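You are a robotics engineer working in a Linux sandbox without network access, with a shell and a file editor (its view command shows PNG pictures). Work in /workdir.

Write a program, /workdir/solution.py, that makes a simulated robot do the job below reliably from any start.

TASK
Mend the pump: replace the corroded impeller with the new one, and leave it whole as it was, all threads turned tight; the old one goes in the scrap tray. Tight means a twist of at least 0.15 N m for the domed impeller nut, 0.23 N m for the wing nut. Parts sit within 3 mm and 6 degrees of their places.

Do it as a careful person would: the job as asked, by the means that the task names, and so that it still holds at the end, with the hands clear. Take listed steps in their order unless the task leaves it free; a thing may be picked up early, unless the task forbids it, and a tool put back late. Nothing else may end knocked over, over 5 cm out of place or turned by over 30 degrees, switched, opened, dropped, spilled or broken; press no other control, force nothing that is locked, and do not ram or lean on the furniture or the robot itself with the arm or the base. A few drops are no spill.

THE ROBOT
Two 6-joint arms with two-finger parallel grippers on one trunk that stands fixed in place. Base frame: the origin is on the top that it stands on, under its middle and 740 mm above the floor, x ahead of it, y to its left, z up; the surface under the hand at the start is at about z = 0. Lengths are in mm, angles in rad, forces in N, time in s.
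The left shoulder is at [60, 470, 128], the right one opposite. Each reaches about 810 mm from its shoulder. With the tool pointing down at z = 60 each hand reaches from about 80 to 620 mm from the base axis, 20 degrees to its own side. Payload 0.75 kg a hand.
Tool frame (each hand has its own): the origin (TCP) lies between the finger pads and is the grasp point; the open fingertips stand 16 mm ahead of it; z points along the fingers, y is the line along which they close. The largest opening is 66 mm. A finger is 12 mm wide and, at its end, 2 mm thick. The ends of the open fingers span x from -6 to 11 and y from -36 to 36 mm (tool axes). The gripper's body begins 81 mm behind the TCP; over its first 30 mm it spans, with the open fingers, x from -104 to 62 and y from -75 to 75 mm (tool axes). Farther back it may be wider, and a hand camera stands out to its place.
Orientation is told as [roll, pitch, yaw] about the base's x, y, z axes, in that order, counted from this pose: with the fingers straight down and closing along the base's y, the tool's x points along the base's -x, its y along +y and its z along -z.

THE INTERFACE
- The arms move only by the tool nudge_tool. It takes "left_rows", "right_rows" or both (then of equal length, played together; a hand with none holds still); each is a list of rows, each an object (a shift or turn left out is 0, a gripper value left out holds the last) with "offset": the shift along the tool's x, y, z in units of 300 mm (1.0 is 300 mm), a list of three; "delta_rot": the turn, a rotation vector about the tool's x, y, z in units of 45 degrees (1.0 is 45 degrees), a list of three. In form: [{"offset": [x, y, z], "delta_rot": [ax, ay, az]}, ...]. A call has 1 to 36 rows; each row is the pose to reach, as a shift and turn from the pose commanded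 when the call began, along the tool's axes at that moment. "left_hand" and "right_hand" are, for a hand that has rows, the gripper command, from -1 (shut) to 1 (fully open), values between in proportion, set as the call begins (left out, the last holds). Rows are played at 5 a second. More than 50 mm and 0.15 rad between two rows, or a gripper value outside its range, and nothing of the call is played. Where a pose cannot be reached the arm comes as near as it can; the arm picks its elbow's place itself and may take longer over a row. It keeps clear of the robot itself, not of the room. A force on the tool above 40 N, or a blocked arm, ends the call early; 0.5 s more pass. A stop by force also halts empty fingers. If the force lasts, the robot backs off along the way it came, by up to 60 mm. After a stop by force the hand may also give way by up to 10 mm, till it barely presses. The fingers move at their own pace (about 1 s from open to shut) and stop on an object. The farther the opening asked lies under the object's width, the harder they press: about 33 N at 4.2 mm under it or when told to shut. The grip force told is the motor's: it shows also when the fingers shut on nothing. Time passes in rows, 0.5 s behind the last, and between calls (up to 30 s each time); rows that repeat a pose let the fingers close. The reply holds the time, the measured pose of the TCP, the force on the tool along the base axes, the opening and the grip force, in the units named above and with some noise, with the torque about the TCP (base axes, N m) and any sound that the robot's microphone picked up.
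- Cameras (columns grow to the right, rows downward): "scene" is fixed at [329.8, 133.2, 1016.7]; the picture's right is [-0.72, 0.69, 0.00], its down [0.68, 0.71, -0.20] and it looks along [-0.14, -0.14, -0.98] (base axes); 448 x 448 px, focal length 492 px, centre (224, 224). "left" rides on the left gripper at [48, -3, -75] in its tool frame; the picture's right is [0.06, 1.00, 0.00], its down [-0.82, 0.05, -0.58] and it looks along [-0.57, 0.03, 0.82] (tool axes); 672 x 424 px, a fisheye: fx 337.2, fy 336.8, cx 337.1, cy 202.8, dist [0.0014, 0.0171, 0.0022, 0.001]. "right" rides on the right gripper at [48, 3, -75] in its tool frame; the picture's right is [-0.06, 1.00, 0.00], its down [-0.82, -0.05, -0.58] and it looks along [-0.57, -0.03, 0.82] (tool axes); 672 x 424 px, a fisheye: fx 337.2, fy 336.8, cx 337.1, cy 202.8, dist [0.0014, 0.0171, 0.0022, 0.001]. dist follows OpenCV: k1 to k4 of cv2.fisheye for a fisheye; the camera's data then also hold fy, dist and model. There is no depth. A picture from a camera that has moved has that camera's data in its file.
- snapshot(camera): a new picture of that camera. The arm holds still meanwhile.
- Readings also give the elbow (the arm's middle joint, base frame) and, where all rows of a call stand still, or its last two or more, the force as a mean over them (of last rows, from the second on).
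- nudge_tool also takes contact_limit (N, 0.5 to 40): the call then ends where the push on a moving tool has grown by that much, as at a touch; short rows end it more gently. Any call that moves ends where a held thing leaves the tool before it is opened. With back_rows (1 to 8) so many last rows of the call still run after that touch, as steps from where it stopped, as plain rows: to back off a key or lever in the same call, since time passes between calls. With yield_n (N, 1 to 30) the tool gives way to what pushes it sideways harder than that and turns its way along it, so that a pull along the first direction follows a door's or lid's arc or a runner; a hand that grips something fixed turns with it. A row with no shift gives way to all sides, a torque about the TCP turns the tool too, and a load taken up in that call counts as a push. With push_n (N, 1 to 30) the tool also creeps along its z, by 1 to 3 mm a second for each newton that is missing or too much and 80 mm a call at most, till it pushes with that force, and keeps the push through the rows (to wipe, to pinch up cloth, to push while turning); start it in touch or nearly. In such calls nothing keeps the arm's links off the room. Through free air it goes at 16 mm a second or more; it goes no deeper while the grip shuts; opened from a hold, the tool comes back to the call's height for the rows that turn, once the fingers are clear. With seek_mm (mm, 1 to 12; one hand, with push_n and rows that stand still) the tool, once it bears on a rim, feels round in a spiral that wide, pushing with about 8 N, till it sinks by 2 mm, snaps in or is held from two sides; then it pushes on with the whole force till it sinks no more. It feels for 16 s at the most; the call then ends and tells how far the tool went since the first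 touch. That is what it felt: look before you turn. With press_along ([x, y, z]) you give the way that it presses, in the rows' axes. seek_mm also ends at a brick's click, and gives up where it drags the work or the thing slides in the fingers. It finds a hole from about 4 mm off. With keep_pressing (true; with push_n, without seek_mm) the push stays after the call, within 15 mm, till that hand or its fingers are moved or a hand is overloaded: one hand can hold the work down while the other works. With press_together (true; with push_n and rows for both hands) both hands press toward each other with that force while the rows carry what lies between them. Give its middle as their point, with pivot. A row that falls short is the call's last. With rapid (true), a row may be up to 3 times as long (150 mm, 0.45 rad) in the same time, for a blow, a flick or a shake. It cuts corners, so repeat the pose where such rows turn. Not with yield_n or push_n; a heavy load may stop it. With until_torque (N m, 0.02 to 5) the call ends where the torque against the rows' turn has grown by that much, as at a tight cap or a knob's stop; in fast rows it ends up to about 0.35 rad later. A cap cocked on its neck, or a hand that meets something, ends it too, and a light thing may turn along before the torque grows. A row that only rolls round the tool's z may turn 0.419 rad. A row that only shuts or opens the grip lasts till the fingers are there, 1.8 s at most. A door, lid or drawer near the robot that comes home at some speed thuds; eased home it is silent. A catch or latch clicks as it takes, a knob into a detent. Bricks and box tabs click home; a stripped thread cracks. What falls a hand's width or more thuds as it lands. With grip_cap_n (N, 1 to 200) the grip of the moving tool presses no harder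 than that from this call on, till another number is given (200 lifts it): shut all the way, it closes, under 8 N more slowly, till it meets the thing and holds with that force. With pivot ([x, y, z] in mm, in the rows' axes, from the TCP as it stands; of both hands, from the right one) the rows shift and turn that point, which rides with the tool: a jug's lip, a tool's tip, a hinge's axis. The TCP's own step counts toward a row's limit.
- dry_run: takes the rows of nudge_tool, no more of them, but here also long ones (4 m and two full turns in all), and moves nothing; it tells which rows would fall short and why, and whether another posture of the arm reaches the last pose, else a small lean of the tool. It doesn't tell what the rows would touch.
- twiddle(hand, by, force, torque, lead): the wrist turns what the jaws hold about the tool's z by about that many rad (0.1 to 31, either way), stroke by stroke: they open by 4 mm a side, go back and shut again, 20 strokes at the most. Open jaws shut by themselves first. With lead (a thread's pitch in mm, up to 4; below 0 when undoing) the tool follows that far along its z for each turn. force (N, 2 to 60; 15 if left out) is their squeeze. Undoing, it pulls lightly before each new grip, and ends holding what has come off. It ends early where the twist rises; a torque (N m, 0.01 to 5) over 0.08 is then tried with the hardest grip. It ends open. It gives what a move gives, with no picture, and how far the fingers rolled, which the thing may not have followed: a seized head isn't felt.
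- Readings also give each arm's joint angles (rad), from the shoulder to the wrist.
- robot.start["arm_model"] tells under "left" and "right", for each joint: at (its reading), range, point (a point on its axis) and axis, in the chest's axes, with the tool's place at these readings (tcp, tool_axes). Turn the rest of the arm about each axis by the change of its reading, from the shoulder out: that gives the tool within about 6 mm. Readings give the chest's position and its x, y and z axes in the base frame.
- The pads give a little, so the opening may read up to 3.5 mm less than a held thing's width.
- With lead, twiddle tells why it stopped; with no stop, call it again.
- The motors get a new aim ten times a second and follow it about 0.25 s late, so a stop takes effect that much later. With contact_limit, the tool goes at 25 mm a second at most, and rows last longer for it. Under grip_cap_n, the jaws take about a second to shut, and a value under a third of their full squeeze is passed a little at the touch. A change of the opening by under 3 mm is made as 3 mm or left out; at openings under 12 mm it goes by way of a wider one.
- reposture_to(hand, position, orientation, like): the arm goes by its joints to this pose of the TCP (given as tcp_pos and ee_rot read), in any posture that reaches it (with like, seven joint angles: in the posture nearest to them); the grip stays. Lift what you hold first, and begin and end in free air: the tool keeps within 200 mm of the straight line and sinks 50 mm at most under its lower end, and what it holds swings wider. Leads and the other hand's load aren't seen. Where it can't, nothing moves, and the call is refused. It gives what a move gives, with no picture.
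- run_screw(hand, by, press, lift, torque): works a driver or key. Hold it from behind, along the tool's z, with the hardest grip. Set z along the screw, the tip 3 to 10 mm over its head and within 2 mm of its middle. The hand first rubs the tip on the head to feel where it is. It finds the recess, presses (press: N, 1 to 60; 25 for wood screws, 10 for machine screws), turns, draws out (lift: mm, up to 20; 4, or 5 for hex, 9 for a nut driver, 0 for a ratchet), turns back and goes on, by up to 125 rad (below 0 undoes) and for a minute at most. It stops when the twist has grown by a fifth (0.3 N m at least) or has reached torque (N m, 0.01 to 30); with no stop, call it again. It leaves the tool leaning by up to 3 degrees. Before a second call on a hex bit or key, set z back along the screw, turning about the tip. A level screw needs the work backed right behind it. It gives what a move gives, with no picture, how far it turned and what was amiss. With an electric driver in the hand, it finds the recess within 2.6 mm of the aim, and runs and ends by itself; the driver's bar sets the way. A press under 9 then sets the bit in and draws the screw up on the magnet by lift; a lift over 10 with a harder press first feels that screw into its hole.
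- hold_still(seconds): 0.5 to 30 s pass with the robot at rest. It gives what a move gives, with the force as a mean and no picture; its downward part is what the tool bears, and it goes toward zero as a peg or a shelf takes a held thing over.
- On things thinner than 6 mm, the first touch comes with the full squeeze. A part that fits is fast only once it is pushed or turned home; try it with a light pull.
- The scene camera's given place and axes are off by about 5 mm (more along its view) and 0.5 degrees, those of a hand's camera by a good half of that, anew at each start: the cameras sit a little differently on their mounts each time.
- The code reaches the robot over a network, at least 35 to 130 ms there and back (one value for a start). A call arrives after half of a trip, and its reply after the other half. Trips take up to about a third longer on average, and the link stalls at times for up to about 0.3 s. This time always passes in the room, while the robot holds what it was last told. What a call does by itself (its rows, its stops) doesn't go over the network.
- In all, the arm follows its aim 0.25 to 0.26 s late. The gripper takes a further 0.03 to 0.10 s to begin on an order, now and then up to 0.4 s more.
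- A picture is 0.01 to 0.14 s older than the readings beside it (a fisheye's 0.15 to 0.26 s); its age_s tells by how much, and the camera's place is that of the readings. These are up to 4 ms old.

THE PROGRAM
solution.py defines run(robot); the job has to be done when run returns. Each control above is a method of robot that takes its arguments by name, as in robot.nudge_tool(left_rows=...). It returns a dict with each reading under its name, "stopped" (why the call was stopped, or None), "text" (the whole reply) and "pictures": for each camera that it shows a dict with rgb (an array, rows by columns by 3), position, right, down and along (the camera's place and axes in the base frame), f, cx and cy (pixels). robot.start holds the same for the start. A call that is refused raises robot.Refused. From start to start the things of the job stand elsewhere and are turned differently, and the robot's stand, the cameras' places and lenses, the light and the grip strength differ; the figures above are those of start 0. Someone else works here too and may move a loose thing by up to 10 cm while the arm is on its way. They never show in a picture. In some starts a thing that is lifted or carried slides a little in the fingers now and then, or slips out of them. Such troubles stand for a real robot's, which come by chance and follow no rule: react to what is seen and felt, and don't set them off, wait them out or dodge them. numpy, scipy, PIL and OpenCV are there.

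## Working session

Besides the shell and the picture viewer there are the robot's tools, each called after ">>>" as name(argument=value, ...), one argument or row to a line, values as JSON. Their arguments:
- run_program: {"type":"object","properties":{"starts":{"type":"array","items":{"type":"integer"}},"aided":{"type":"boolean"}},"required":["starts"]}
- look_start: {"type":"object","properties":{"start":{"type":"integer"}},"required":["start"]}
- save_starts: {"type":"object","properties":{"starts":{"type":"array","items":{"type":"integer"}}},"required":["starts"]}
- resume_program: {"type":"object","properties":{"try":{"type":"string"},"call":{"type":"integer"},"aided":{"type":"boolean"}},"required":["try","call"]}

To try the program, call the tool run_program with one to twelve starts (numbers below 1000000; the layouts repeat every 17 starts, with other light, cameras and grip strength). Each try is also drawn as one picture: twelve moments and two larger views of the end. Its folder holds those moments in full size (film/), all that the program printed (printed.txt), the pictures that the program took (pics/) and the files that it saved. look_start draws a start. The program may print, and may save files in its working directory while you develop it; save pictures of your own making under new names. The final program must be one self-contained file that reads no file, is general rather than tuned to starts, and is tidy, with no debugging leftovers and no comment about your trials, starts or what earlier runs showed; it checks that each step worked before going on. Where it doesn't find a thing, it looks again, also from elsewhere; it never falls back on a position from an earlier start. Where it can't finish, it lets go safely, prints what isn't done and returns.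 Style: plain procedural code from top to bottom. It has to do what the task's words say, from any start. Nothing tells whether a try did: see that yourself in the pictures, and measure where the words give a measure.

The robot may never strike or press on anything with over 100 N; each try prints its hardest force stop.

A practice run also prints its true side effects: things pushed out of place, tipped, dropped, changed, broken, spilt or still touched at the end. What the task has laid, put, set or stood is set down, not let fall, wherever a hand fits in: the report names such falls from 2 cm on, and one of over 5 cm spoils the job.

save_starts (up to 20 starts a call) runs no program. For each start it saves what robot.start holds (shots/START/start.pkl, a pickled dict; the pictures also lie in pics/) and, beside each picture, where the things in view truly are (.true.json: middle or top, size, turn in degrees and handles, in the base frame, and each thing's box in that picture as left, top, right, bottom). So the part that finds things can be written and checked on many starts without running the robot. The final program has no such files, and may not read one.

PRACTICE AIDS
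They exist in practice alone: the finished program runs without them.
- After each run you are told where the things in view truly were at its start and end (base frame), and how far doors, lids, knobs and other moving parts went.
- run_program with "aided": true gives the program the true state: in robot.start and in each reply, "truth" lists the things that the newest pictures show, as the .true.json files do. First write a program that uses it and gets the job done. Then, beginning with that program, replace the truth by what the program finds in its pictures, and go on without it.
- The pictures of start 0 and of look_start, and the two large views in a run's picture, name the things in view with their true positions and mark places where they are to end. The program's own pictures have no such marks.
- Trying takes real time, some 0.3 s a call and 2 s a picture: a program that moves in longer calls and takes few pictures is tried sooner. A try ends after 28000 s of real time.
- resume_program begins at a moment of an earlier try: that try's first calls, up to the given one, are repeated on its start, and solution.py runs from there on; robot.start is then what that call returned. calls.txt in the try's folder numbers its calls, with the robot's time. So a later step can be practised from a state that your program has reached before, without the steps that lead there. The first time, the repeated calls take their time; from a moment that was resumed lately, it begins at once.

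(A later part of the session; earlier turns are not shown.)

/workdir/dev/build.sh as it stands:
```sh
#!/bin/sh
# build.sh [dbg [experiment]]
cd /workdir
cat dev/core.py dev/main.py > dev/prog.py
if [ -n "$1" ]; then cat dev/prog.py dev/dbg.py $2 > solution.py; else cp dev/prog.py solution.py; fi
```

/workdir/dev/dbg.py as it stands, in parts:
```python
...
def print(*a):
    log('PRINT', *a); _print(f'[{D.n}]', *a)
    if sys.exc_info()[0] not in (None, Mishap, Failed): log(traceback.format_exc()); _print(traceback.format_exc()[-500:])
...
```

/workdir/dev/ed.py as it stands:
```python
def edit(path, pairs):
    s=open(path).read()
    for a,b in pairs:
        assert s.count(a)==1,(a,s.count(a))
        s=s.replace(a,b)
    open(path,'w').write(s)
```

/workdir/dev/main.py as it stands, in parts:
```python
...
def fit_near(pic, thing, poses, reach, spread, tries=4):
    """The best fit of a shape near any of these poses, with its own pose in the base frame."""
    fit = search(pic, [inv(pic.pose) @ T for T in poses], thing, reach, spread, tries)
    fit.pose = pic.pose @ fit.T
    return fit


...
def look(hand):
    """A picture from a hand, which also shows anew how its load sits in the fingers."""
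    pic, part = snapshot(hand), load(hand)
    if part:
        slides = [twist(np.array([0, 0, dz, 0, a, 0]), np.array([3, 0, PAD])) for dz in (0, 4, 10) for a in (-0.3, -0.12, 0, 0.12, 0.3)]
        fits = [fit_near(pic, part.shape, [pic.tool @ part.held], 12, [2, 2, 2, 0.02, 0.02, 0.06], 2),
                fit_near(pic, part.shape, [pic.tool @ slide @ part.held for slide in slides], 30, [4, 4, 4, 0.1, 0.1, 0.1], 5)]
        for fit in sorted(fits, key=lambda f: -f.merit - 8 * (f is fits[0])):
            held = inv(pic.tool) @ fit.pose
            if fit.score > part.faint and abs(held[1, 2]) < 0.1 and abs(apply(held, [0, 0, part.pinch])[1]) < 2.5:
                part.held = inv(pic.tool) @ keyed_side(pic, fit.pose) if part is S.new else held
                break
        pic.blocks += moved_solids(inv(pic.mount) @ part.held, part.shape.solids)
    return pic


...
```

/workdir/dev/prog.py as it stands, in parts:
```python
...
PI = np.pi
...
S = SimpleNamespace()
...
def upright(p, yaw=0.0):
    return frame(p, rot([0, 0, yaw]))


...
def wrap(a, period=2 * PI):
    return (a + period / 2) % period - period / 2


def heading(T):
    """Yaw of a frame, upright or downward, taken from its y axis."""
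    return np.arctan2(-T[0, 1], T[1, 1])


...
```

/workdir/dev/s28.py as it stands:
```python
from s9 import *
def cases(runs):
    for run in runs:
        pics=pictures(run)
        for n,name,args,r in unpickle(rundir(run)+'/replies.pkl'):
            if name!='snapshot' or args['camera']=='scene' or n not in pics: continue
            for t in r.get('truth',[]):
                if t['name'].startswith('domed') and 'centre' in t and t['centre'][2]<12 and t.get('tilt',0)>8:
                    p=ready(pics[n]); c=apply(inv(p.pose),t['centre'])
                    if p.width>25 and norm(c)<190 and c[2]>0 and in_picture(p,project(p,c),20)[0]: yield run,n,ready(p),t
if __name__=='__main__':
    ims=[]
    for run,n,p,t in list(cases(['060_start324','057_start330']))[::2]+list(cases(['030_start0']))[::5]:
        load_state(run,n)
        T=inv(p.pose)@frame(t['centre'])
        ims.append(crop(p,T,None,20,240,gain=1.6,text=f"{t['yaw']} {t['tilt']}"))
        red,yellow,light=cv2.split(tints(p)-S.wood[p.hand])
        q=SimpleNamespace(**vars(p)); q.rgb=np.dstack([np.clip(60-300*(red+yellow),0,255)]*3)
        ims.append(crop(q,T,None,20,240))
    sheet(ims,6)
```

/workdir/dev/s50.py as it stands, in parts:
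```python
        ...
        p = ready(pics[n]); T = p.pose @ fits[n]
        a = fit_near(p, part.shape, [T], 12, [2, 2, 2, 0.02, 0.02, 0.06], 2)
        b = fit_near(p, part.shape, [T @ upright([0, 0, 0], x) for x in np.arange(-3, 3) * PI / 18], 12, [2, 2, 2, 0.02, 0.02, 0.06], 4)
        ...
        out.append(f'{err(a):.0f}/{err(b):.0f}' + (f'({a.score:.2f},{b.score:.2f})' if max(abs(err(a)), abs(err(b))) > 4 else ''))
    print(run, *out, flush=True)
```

```bash
cd /workdir/dev; python - <<'E'
from ed import edit
edit('main.py', [('''        fits = [fit_near(pic, part.shape, [pic.tool @ part.held], 12, [2, 2, 2, 0.02, 0.02, 0.06], 2),
                fit_near(pic, part.shape, [pic.tool @ slide @ part.held for slide in slides], 30, [4, 4, 4, 0.1, 0.1, 0.1], 5)]
''', '''        turns = [upright([0, 0, 0], a * PI / 18) for a in (-2, -1, 1, 2, 3)] * (part is S.new)
        others = [slide @ part.held for slide in slides] + [part.held @ turn for turn in turns]
        fits = [fit_near(pic, part.shape, [pic.tool @ part.held], 12, [2, 2, 2, 0.02, 0.02, 0.06], 2),
                fit_near(pic, part.shape, [pic.tool @ held for held in others], 30, [4, 4, 4, 0.1, 0.1, 0.1], 5)]
''')])
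s = open('s50.py').read()
a = s.index("        a = fit_near"); b = s.index("    print(run")
s = s[:a] + '''        prog.snapshot = lambda hand: p
        part.hand, part.held = p.hand, inv(p.tool) @ T @ upright([0, 0, 0], np.radians(float(sys.argv[2])))
        blocks = list(p.blocks); look(p.hand); p.blocks = blocks
        e = np.degrees(heading(p.tool @ part.held)) - t[0]['yaw']
        out.append(f'{wrap(e, 360):.0f}')
''' + s[b:]
open('s51.py', 'w').write(s)
E
./build.sh dbg; for d in 0 25; do (python s51.py 0 $d > /tmp/a.txt & python s51.py 1 $d > /tmp/b.txt; wait); echo "guess off by $d"; sort /tmp/a.txt /tmp/b.txt | cut -c10- | tr '\n' ';'; echo; done
```

```text
guess off by 0
372 3 0 0 3 1 3 4 3 1 1 1;373 1 -0 1 2;374 0 0 -0 -1;375 1 1 2 2;376 -1 -1 -1 -1;377 0 -1 0 2;378 -0 1 1 1;379 0 1 1 1;380 0 0 -0 1;381 3 3 3 3;382 0 0 -0 -0;383 0 0 0 1;384 1 0 1 -0 -0;385 -0 -1 -0 -0 -0;386 2 1 1 1 3;387 1 0 0 1;388 -0 1 1 1;389 3 1 0 2;390 2 3 2 0;391 2 0 -0 1;392 1 1 1 0 0 -0 1;393 -1 -0 -1 -1;394 -0 -0 -1 -0;398 2 2 2 3;400 1 1 1 1;401 0 0 -0 0;402 1 0 0 -0;403 2 1 1 1;404 1 1 1 1;405 0 0 1 1;406 1 2 1 1 2 0 1 1 1 1 1 0 0 1 0 0 2 2 1 0 2 2 2 1 4 3 -0 -1 -1 1;407 1 -1 -1 -1;408 0 1 0 1;409 1 1 1 2;410 -2 -2 -2 -1;411 0 0 -0 1;
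guess off by 25
372 3 0 1 4 3 4 4 3 1 1 2;373 4 2 3 3;374 1 0 0 -1;375 1 2 2 2;376 -1 -1 -1 -1;377 2 0 0 3;378 -0 1 1 1;379 2 2 3 2;380 0 0 1 1;381 3 3 3 3;382 1 2 2 11;383 1 0 0 1;384 1 1 1 0 0;385 -0 1 -0 -0 -1;386 3 1 1 1 5;387 0 0 0 1;388 -0 1 1 2;389 3 1 1 2;390 3 3 2 2;391 2 0 0 59;392 1 2 2 2 0 -0 3;393 -1 -0 -1 -1;394 -0 0 -0 -0;398 2 2 3 3;400 1 1 1 1;401 0 0 -0 1;402 2 0 0 -1;403 2 2 1 2;404 0 1 1 1;405 1 0 1 1;406 1 2 1 1 1 0 1 -1 1 1 -0 -0 -1 0 -0 -0 2 2 1 -0 2 2 2 -0 4 2 0 -1 -1 1;407 2 2 2 0;408 2 1 1 61;409 1 2 1 2;410 -2 -2 -1 -1;411 1 1 0 1;
```

```bash
cd /workdir/dev; ./build.sh dbg; cp core.py core_102.py; cp main.py main_102.py
```

```text
(no output)
```

>>> run_program(
  starts=[412,413,414,415,416,417,418,419,420,421,422,423],
  aided=true,
)

```text
start 412: the program ran to its end; ended at 1256 s after 700 calls; force stops 0; side effects: none; picture: runs/102_start412/film.png
truly, at the start (base frame, mm): new impeller middle [221.0, -57.0, 10.0], turned -38.0 degrees; blue pump casing middle [171.0, 70.0, 125.0], turned -90.0 degrees; domed impeller nut middle [160.0, 70.0, 136.0], turned -90.0 degrees; wing nut middle [160.0, 128.0, 138.0], turned -90.0 degrees; wing nut middle [160.0, 12.0, 138.0], turned -90.0 degrees; corroded impeller middle [160.0, 70.0, 117.0], turned -90.0 degrees; scrap top [205.0, -252.0, 4.0], turned -71.0 degrees; pump leaflet middle [449.0, -28.0, 133.0], turned -95.0 degrees; scrap tray middle [205.0, -252.0, 16.0], turned -71.0 degrees; twenty tooth gear middle [400.0, 350.0, 10.0], turned -82.0 degrees
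truly, at the end (base frame, mm): blue pump casing middle [172.0, 70.0, 125.0], turned -90.0 degrees; domed impeller nut middle [160.0, 70.0, 136.0], turned 5.0 degrees; wing nut middle [160.0, 128.0, 138.0], turned -141.0 degrees; wing nut middle [160.0, 12.0, 138.0], turned 19.0 degrees; corroded impeller middle [211.0, -255.0, 14.0], turned -152.0 degrees; scrap top [205.0, -252.0, 4.0], turned -71.0 degrees; twenty tooth gear middle [400.0, 350.0, 10.0], turned -82.0 degrees; scrap tray middle [205.0, -252.0, 16.0], turned -71.0 degrees
[346] Mishap: the domed nut is not where it was.
[354] Mishap: left hand out of reach, approached as far as the arm can.
[700] The pump is mended.
end t 1256.2 calls 700 cpu 64

start 413: the program ran to its end; ended at 1232 s after 692 calls; force stops 0; side effects: none; picture: runs/102_start413/film.png
truly, at the start (base frame, mm): new impeller middle [19.0, -229.0, 10.0], turned -128.0 degrees; blue pump casing middle [171.0, 70.0, 125.0], turned -90.0 degrees; domed impeller nut middle [160.0, 70.0, 136.0], turned -90.0 degrees; wing nut middle [160.0, 128.0, 138.0], turned -90.0 degrees; wing nut middle [160.0, 12.0, 138.0], turned -90.0 degrees; corroded impeller middle [160.0, 70.0, 117.0], turned -90.0 degrees; scrap top [261.0, -236.0, 4.0], turned -94.0 degrees; pump leaflet middle [458.0, 12.0, 133.0], turned -89.0 degrees; scrap tray middle [261.0, -236.0, 16.0], turned -94.0 degrees; twenty tooth gear middle [400.0, 350.0, 10.0], turned -82.0 degrees
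truly, at the end (base frame, mm): blue pump casing middle [171.0, 70.0, 125.0], turned -90.0 degrees; domed impeller nut middle [160.0, 70.0, 136.0], turned 102.0 degrees; wing nut middle [160.0, 128.0, 138.0], turned -151.0 degrees; wing nut middle [160.0, 12.0, 138.0], turned 19.0 degrees; corroded impeller middle [257.0, -239.0, 14.0], turned -150.0 degrees; scrap top [261.0, -236.0, 4.0], turned -94.0 degrees; twenty tooth gear middle [400.0, 350.0, 10.0], turned -82.0 degrees; scrap tray middle [261.0, -236.0, 16.0], turned -94.0 degrees
[692] The pump is mended.
end t 1232.3 calls 692 cpu 57

start 414: the program ran to its end; ended at 1263 s after 683 calls; force stops 0; side effects: none; picture: runs/102_start414/film.png
truly, at the start (base frame, mm): new impeller middle [174.0, -48.0, 10.0], turned 167.0 degrees; blue pump casing middle [172.0, 70.0, 125.0], turned -90.0 degrees; domed impeller nut middle [160.0, 70.0, 136.0], turned -90.0 degrees; wing nut middle [160.0, 128.0, 138.0], turned -90.0 degrees; wing nut middle [160.0, 12.0, 138.0], turned -90.0 degrees; corroded impeller middle [160.0, 70.0, 117.0], turned -90.0 degrees; scrap top [111.0, -201.0, 4.0], turned -68.0 degrees; pump leaflet middle [416.0, 44.0, 133.0], turned -89.0 degrees; scrap tray middle [111.0, -201.0, 16.0], turned -68.0 degrees; twenty tooth gear middle [400.0, 350.0, 10.0], turned -82.0 degrees
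truly, at the end (base frame, mm): blue pump casing middle [172.0, 70.0, 125.0], turned -89.0 degrees; domed impeller nut middle [160.0, 70.0, 136.0], turned -48.0 degrees; wing nut middle [160.0, 128.0, 138.0], turned -17.0 degrees; wing nut middle [160.0, 12.0, 138.0], turned 25.0 degrees; corroded impeller middle [104.0, -193.0, 14.0], turned -118.0 degrees; scrap top [111.0, -201.0, 4.0], turned -68.0 degrees; twenty tooth gear middle [400.0, 350.0, 10.0], turned -82.0 degrees; scrap tray middle [111.0, -201.0, 16.0], turned -68.0 degrees; pump leaflet middle [416.0, 44.0, 133.0], turned -89.0 degrees
[683] The pump is mended.
end t 1262.7 calls 683 cpu 54

start 415: the program ran to its end; ended at 1202 s after 644 calls; force stops 0; side effects: none; picture: runs/102_start415/film.png
truly, at the start (base frame, mm): new impeller middle [123.0, -147.0, 10.0], turned 71.0 degrees; blue pump casing middle [171.0, 70.0, 125.0], turned -90.0 degrees; domed impeller nut middle [160.0, 70.0, 136.0], turned -90.0 degrees; wing nut middle [160.0, 128.0, 138.0], turned -90.0 degrees; wing nut middle [160.0, 12.0, 138.0], turned -90.0 degrees; corroded impeller middle [160.0, 70.0, 117.0], turned -90.0 degrees; scrap top [308.0, -256.0, 4.0], turned -70.0 degrees; pump leaflet middle [394.0, 83.0, 133.0], turned -84.0 degrees; scrap tray middle [308.0, -256.0, 16.0], turned -70.0 degrees; twenty tooth gear middle [400.0, 350.0, 10.0], turned -82.0 degrees
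truly, at the end (base frame, mm): blue pump casing middle [172.0, 69.0, 125.0], turned -90.0 degrees; domed impeller nut middle [160.0, 70.0, 136.0], turned 126.0 degrees; wing nut middle [160.0, 128.0, 138.0], turned -24.0 degrees; wing nut middle [160.0, 12.0, 138.0], turned 7.0 degrees; corroded impeller middle [312.0, -257.0, 14.0], turned 153.0 degrees; scrap top [308.0, -256.0, 4.0], turned -70.0 degrees; twenty tooth gear middle [400.0, 350.0, 10.0], turned -82.0 degrees; scrap tray middle [308.0, -256.0, 16.0], turned -70.0 degrees; pump leaflet middle [394.0, 83.0, 133.0], turned -84.0 degrees
[644] The pump is mended.
end t 1201.6 calls 644 cpu 62

start 416: the program ran to its end; ended at 1224 s after 668 calls; force stops 0; side effects: none; picture: runs/102_start416/film.png
truly, at the start (base frame, mm): new impeller middle [190.0, -77.0, 10.0], turned 130.0 degrees; blue pump casing middle [171.0, 70.0, 125.0], turned -90.0 degrees; domed impeller nut middle [160.0, 70.0, 136.0], turned -90.0 degrees; wing nut middle [160.0, 128.0, 138.0], turned -90.0 degrees; wing nut middle [160.0, 12.0, 138.0], turned -90.0 degrees; corroded impeller middle [160.0, 70.0, 117.0], turned -90.0 degrees; scrap top [104.0, -259.0, 4.0], turned 108.0 degrees; pump leaflet middle [405.0, 79.0, 133.0], turned -109.0 degrees; scrap tray middle [104.0, -259.0, 16.0], turned 108.0 degrees; twenty tooth gear middle [400.0, 350.0, 10.0], turned -82.0 degrees
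truly, at the end (base frame, mm): blue pump casing middle [171.0, 70.0, 125.0], turned -90.0 degrees; domed impeller nut middle [160.0, 70.0, 136.0], turned -53.0 degrees; wing nut middle [160.0, 128.0, 138.0], turned -173.0 degrees; wing nut middle [160.0, 12.0, 138.0], turned -147.0 degrees; corroded impeller middle [107.0, -263.0, 14.0], turned -122.0 degrees; scrap top [104.0, -259.0, 4.0], turned 108.0 degrees; twenty tooth gear middle [400.0, 350.0, 10.0], turned -82.0 degrees; scrap tray middle [104.0, -259.0, 16.0], turned 108.0 degrees; pump leaflet middle [405.0, 79.0, 133.0], turned -109.0 degrees
[668] The pump is mended.
end t 1223.5 calls 668 cpu 58

start 417: the program ran to its end; ended at 1194 s after 650 calls; force stops 0; side effects: none; picture: runs/102_start417/film.png
truly, at the start (base frame, mm): new impeller middle [295.0, -5.0, 10.0], turned 155.0 degrees; blue pump casing middle [128.0, -70.0, 125.0], turned 90.0 degrees; domed impeller nut middle [140.0, -70.0, 136.0], turned 90.0 degrees; wing nut middle [140.0, -128.0, 138.0], turned 90.0 degrees; wing nut middle [140.0, -12.0, 138.0], turned 90.0 degrees; scrap top [112.0, 166.0, 4.0], turned 59.0 degrees
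truly, at the end (base frame, mm): shaft seal middle [140.0, -70.0, 103.0], turned 93.0 degrees; new impeller middle [140.0, -70.0, 117.0], turned 88.0 degrees; blue pump casing middle [128.0, -70.0, 125.0], turned 90.0 degrees; domed impeller nut middle [140.0, -70.0, 136.0], turned 152.0 degrees; wing nut middle [140.0, -128.0, 138.0], turned -65.0 degrees; wing nut middle [140.0, -12.0, 138.0], turned -72.0 degrees; corroded impeller middle [114.0, 161.0, 14.0], turned 148.0 degrees; scrap top [112.0, 166.0, 4.0], turned 59.0 degrees; scrap tray middle [112.0, 166.0, 16.0], turned 59.0 degrees
[650] The pump is mended.
end t 1194.3 calls 650 cpu 56

start 418: the program ran to its end; ended at 1231 s after 678 calls; force stops 0; side effects: none; picture: runs/102_start418/film.png
truly, at the start (base frame, mm): new impeller middle [119.0, 232.0, 10.0], turned 122.0 degrees; blue pump casing middle [172.0, 70.0, 125.0], turned -90.0 degrees; domed impeller nut middle [160.0, 70.0, 136.0], turned -90.0 degrees; wing nut middle [160.0, 128.0, 138.0], turned -90.0 degrees; wing nut middle [160.0, 12.0, 138.0], turned -90.0 degrees; corroded impeller middle [160.0, 70.0, 117.0], turned -90.0 degrees; scrap top [84.0, -279.0, 4.0], turned -77.0 degrees; pump leaflet middle [460.0, 41.0, 133.0], turned -86.0 degrees; twenty tooth gear middle [400.0, 350.0, 10.0], turned -82.0 degrees
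truly, at the end (base frame, mm): blue pump casing middle [171.0, 70.0, 125.0], turned -90.0 degrees; domed impeller nut middle [160.0, 70.0, 136.0], turned 139.0 degrees; wing nut middle [160.0, 128.0, 138.0], turned 6.0 degrees; wing nut middle [160.0, 12.0, 138.0], turned 155.0 degrees; corroded impeller middle [87.0, -273.0, 14.0], turned -151.0 degrees; scrap top [84.0, -278.0, 4.0], turned -77.0 degrees; twenty tooth gear middle [400.0, 350.0, 10.0], turned -82.0 degrees; scrap tray middle [84.0, -278.0, 16.0], turned -77.0 degrees
[354] Mishap: the domed nut is not where it was.
[678] The pump is mended.
end t 1230.5 calls 678 cpu 58

start 419: the program ran to its end; ended at 1203 s after 661 calls; force stops 0; side effects: none; picture: runs/102_start419/film.png
truly, at the start (base frame, mm): new impeller middle [279.0, 10.0, 10.0], turned -32.0 degrees; blue pump casing middle [128.0, -20.0, 125.0], turned 90.0 degrees; domed impeller nut middle [140.0, -20.0, 136.0], turned 90.0 degrees; wing nut middle [140.0, -78.0, 138.0], turned 90.0 degrees; wing nut middle [140.0, 38.0, 138.0], turned 90.0 degrees; corroded impeller middle [140.0, -20.0, 117.0], turned 90.0 degrees; scrap top [170.0, 187.0, 4.0], turned 66.0 degrees; scrap tray middle [170.0, 187.0, 16.0], turned 66.0 degrees
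truly, at the end (base frame, mm): new impeller middle [140.0, -20.0, 117.0], turned 89.0 degrees; blue pump casing middle [128.0, -19.0, 125.0], turned 90.0 degrees; domed impeller nut middle [140.0, -20.0, 136.0], turned 159.0 degrees; wing nut middle [140.0, -78.0, 138.0], turned -53.0 degrees; wing nut middle [140.0, 38.0, 138.0], turned -68.0 degrees; corroded impeller middle [174.0, 181.0, 14.0], turned 89.0 degrees; scrap top [170.0, 187.0, 4.0], turned 66.0 degrees; scrap tray middle [170.0, 187.0, 16.0], turned 66.0 degrees
[661] The pump is mended.
end t 1203.4 calls 661 cpu 59

start 420: the program ran to its end; ended at 1230 s after 683 calls; force stops 0; side effects: none; picture: runs/102_start420/film.png
truly, at the start (base frame, mm): new impeller middle [282.0, 258.0, 10.0], turned 14.0 degrees; blue pump casing middle [128.0, -20.0, 125.0], turned 90.0 degrees; domed impeller nut middle [140.0, -20.0, 136.0], turned 90.0 degrees; wing nut middle [140.0, -78.0, 138.0], turned 90.0 degrees; wing nut middle [140.0, 38.0, 138.0], turned 90.0 degrees; corroded impeller middle [140.0, -20.0, 117.0], turned 90.0 degrees; scrap top [115.0, 173.0, 4.0], turned 130.0 degrees; scrap tray middle [115.0, 173.0, 16.0], turned 130.0 degrees
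truly, at the end (base frame, mm): new impeller middle [140.0, -20.0, 117.0], turned 89.0 degrees; blue pump casing middle [128.0, -20.0, 125.0], turned 90.0 degrees; domed impeller nut middle [140.0, -20.0, 136.0], turned 103.0 degrees; wing nut middle [140.0, -78.0, 138.0], turned -69.0 degrees; wing nut middle [140.0, 38.0, 138.0], turned -54.0 degrees; corroded impeller middle [116.0, 164.0, 14.0], turned 89.0 degrees; scrap top [115.0, 173.0, 4.0], turned 130.0 degrees; scrap tray middle [115.0, 173.0, 16.0], turned 130.0 degrees
[495] Mishap: the wing nut has slipped out of the fingers.
[683] The pump is mended.
end t 1229.9 calls 683 cpu 61

start 421: the program ran to its end; ended at 1200 s after 688 calls; force stops 0; side effects: none; picture: runs/102_start421/film.png
truly, at the start (base frame, mm): new impeller middle [174.0, 224.0, 10.0], turned 54.0 degrees; blue pump casing middle [172.0, 70.0, 125.0], turned -90.0 degrees; domed impeller nut middle [160.0, 70.0, 136.0], turned -90.0 degrees; wing nut middle [160.0, 128.0, 138.0], turned -90.0 degrees; wing nut middle [160.0, 12.0, 138.0], turned -90.0 degrees; corroded impeller middle [160.0, 70.0, 117.0], turned -90.0 degrees; scrap top [167.0, -306.0, 4.0], turned -62.0 degrees; pump leaflet middle [430.0, 74.0, 133.0], turned -106.0 degrees; scrap tray middle [167.0, -306.0, 16.0], turned -62.0 degrees; twenty tooth gear middle [400.0, 350.0, 10.0], turned -82.0 degrees
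truly, at the end (base frame, mm): blue pump casing middle [171.0, 70.0, 125.0], turned -90.0 degrees; domed impeller nut middle [160.0, 70.0, 136.0], turned -13.0 degrees; wing nut middle [160.0, 128.0, 138.0], turned 28.0 degrees; wing nut middle [160.0, 12.0, 138.0], turned 4.0 degrees; corroded impeller middle [166.0, -315.0, 14.0], turned 28.0 degrees; scrap top [167.0, -306.0, 4.0], turned -62.0 degrees; twenty tooth gear middle [400.0, 350.0, 10.0], turned -82.0 degrees; scrap tray middle [167.0, -306.0, 16.0], turned -62.0 degrees; pump leaflet middle [430.0, 74.0, 133.0], turned -106.0 degrees
[688] The pump is mended.
end t 1200.0 calls 688 cpu 61

start 422: the program ran to its end; ended at 1276 s after 717 calls; force stops 0; side effects: none; picture: runs/102_start422/film.png
truly, at the start (base frame, mm): new impeller middle [77.0, -154.0, 10.0], turned -30.0 degrees; blue pump casing middle [172.0, -30.0, 125.0], turned -90.0 degrees; domed impeller nut middle [160.0, -30.0, 136.0], turned -90.0 degrees; wing nut middle [160.0, 28.0, 138.0], turned -90.0 degrees; wing nut middle [160.0, -88.0, 138.0], turned -90.0 degrees; scrap top [138.0, -304.0, 4.0], turned -110.0 degrees; scrap tray middle [138.0, -304.0, 16.0], turned -110.0 degrees; twenty tooth gear middle [400.0, 250.0, 10.0], turned -82.0 degrees
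truly, at the end (base frame, mm): new impeller middle [160.0, -30.0, 117.0], turned -92.0 degrees; blue pump casing middle [171.0, -31.0, 125.0], turned -90.0 degrees; domed impeller nut middle [160.0, -30.0, 136.0], turned 141.0 degrees; wing nut middle [160.0, 28.0, 138.0], turned -2.0 degrees; wing nut middle [160.0, -88.0, 138.0], turned 114.0 degrees; corroded impeller middle [146.0, -304.0, 14.0], turned -63.0 degrees; scrap top [138.0, -304.0, 4.0], turned -110.0 degrees; twenty tooth gear middle [400.0, 250.0, 10.0], turned -82.0 degrees; scrap tray middle [138.0, -304.0, 16.0], turned -110.0 degrees; pump leaflet middle [476.0, -115.0, 133.0], turned -79.0 degrees
[350] Mishap: the domed nut is not where it was.
[363] Mishap: the domed nut is not where it was.
[717] The pump is mended.
end t 1276.4 calls 717 cpu 63

start 423: the program ran to its end; ended at 1358 s after 794 calls; force stops 1, the hardest at 40 N; side effects: none; picture: runs/102_start423/film.png
truly, at the start (base frame, mm): new impeller middle [197.0, -76.0, 10.0], turned 7.0 degrees; blue pump casing middle [171.0, 70.0, 125.0], turned -90.0 degrees; domed impeller nut middle [160.0, 70.0, 136.0], turned -90.0 degrees; wing nut middle [160.0, 128.0, 138.0], turned -90.0 degrees; wing nut middle [160.0, 12.0, 138.0], turned -90.0 degrees; corroded impeller middle [160.0, 70.0, 117.0], turned -90.0 degrees; scrap top [50.0, -182.0, 4.0], turned -29.0 degrees; pump leaflet middle [410.0, -13.0, 133.0], turned -80.0 degrees; scrap tray middle [50.0, -182.0, 16.0], turned -29.0 degrees; twenty tooth gear middle [400.0, 350.0, 10.0], turned -82.0 degrees
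truly, at the end (base frame, mm): blue pump casing middle [171.0, 70.0, 125.0], turned -90.0 degrees; domed impeller nut middle [160.0, 70.0, 136.0], turned -38.0 degrees; wing nut middle [160.0, 128.0, 138.0], turned -15.0 degrees; wing nut middle [160.0, 12.0, 138.0], turned 171.0 degrees; corroded impeller middle [51.0, -177.0, 14.0], turned -121.0 degrees; scrap top [50.0, -182.0, 4.0], turned -29.0 degrees; twenty tooth gear middle [400.0, 350.0, 10.0], turned -82.0 degrees
[346] Mishap: the new impeller has slid in the fingers.
[395] Mishap: the domed nut is not where it was.
[575] Mishap: the wing nut has slipped out of the fingers.
[601] Mishap: stopped in row 3 (left hand): the force on the tool passed its limit at 40 N (the readings are from after the stop); the commanded pose is now the measured one.
[794] The pump is mended.
end t 1358.2 calls 794 cpu 73
```

```bash
cd /workdir; ls; ls dev | head -100; wc -l dev/core.py dev/main.py solution.py; ls runs | tail -20; cat dev/build.sh
```

```text
__pycache__
dev
pics
runs
shots
solution.py
start0
arg.txt
ba.py
ba1.py
ba2.py
ba3.py
ba4.py
ba5.py
base.py
build.sh
core.py
core_025.py
core_026.py
core_029.py
core_032.py
core_034.py
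core_036.py
core_039.py
core_048.py
core_054.py
core_057.py
core_060.py
core_061.py
core_067.py
core_097.py
core_098.py
core_101.py
core_102.py
core_ctx3.py
dbg.py
dbg_ctx3.py
drops.txt
e1.py
e2.py
e3.py
e4.py
ed.py
fing.py
fing2.py
fit1.py
fit2.py
fit3.py
jobs.txt
keyset.pkl
lg.sh
main.py
main_025.py
main_026.py
main_029.py
main_032.py
main_034.py
main_036.py
main_039.py
main_048.py
main_054.py
main_057.py
main_060.py
main_061.py
main_067.py
main_097.py
main_098.py
main_101.py
main_102.py
mont.py
o2.py
off.py
plain_040.py
prog.py
s1.py
s10.py
s11.py
s12.py
s13.py
s14.py
s15.py
s16.py
s17.py
s18.py
s19.py
s2.py
s20.py
s21.py
s22.py
s23.py
s24.py
s25.py
s26.py
s27.py
s28.py
s29.py
s3.py
s30.py
s31.py
s32.py
s33.py
s34.py
s35.py
s36.py
s38.py
s39.py
s4.py
   688 dev/core.py
  1317 dev/main.py
  2114 solution.py
  4119 total
101_start404
101_start405
101_start406
101_start407
101_start408
101_start409
101_start410
101_start411
102_start412
102_start413
102_start414
102_start415
102_start416
102_start417
102_start418
102_start419
102_start420
102_start421
102_start422
102_start423
#!/bin/sh
# build.sh [dbg [experiment]]
cd /workdir
cat dev/core.py dev/main.py > dev/prog.py
if [ -n "$1" ]; then cat dev/prog.py dev/dbg.py $2 > solution.py; else cp dev/prog.py solution.py; fi
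```

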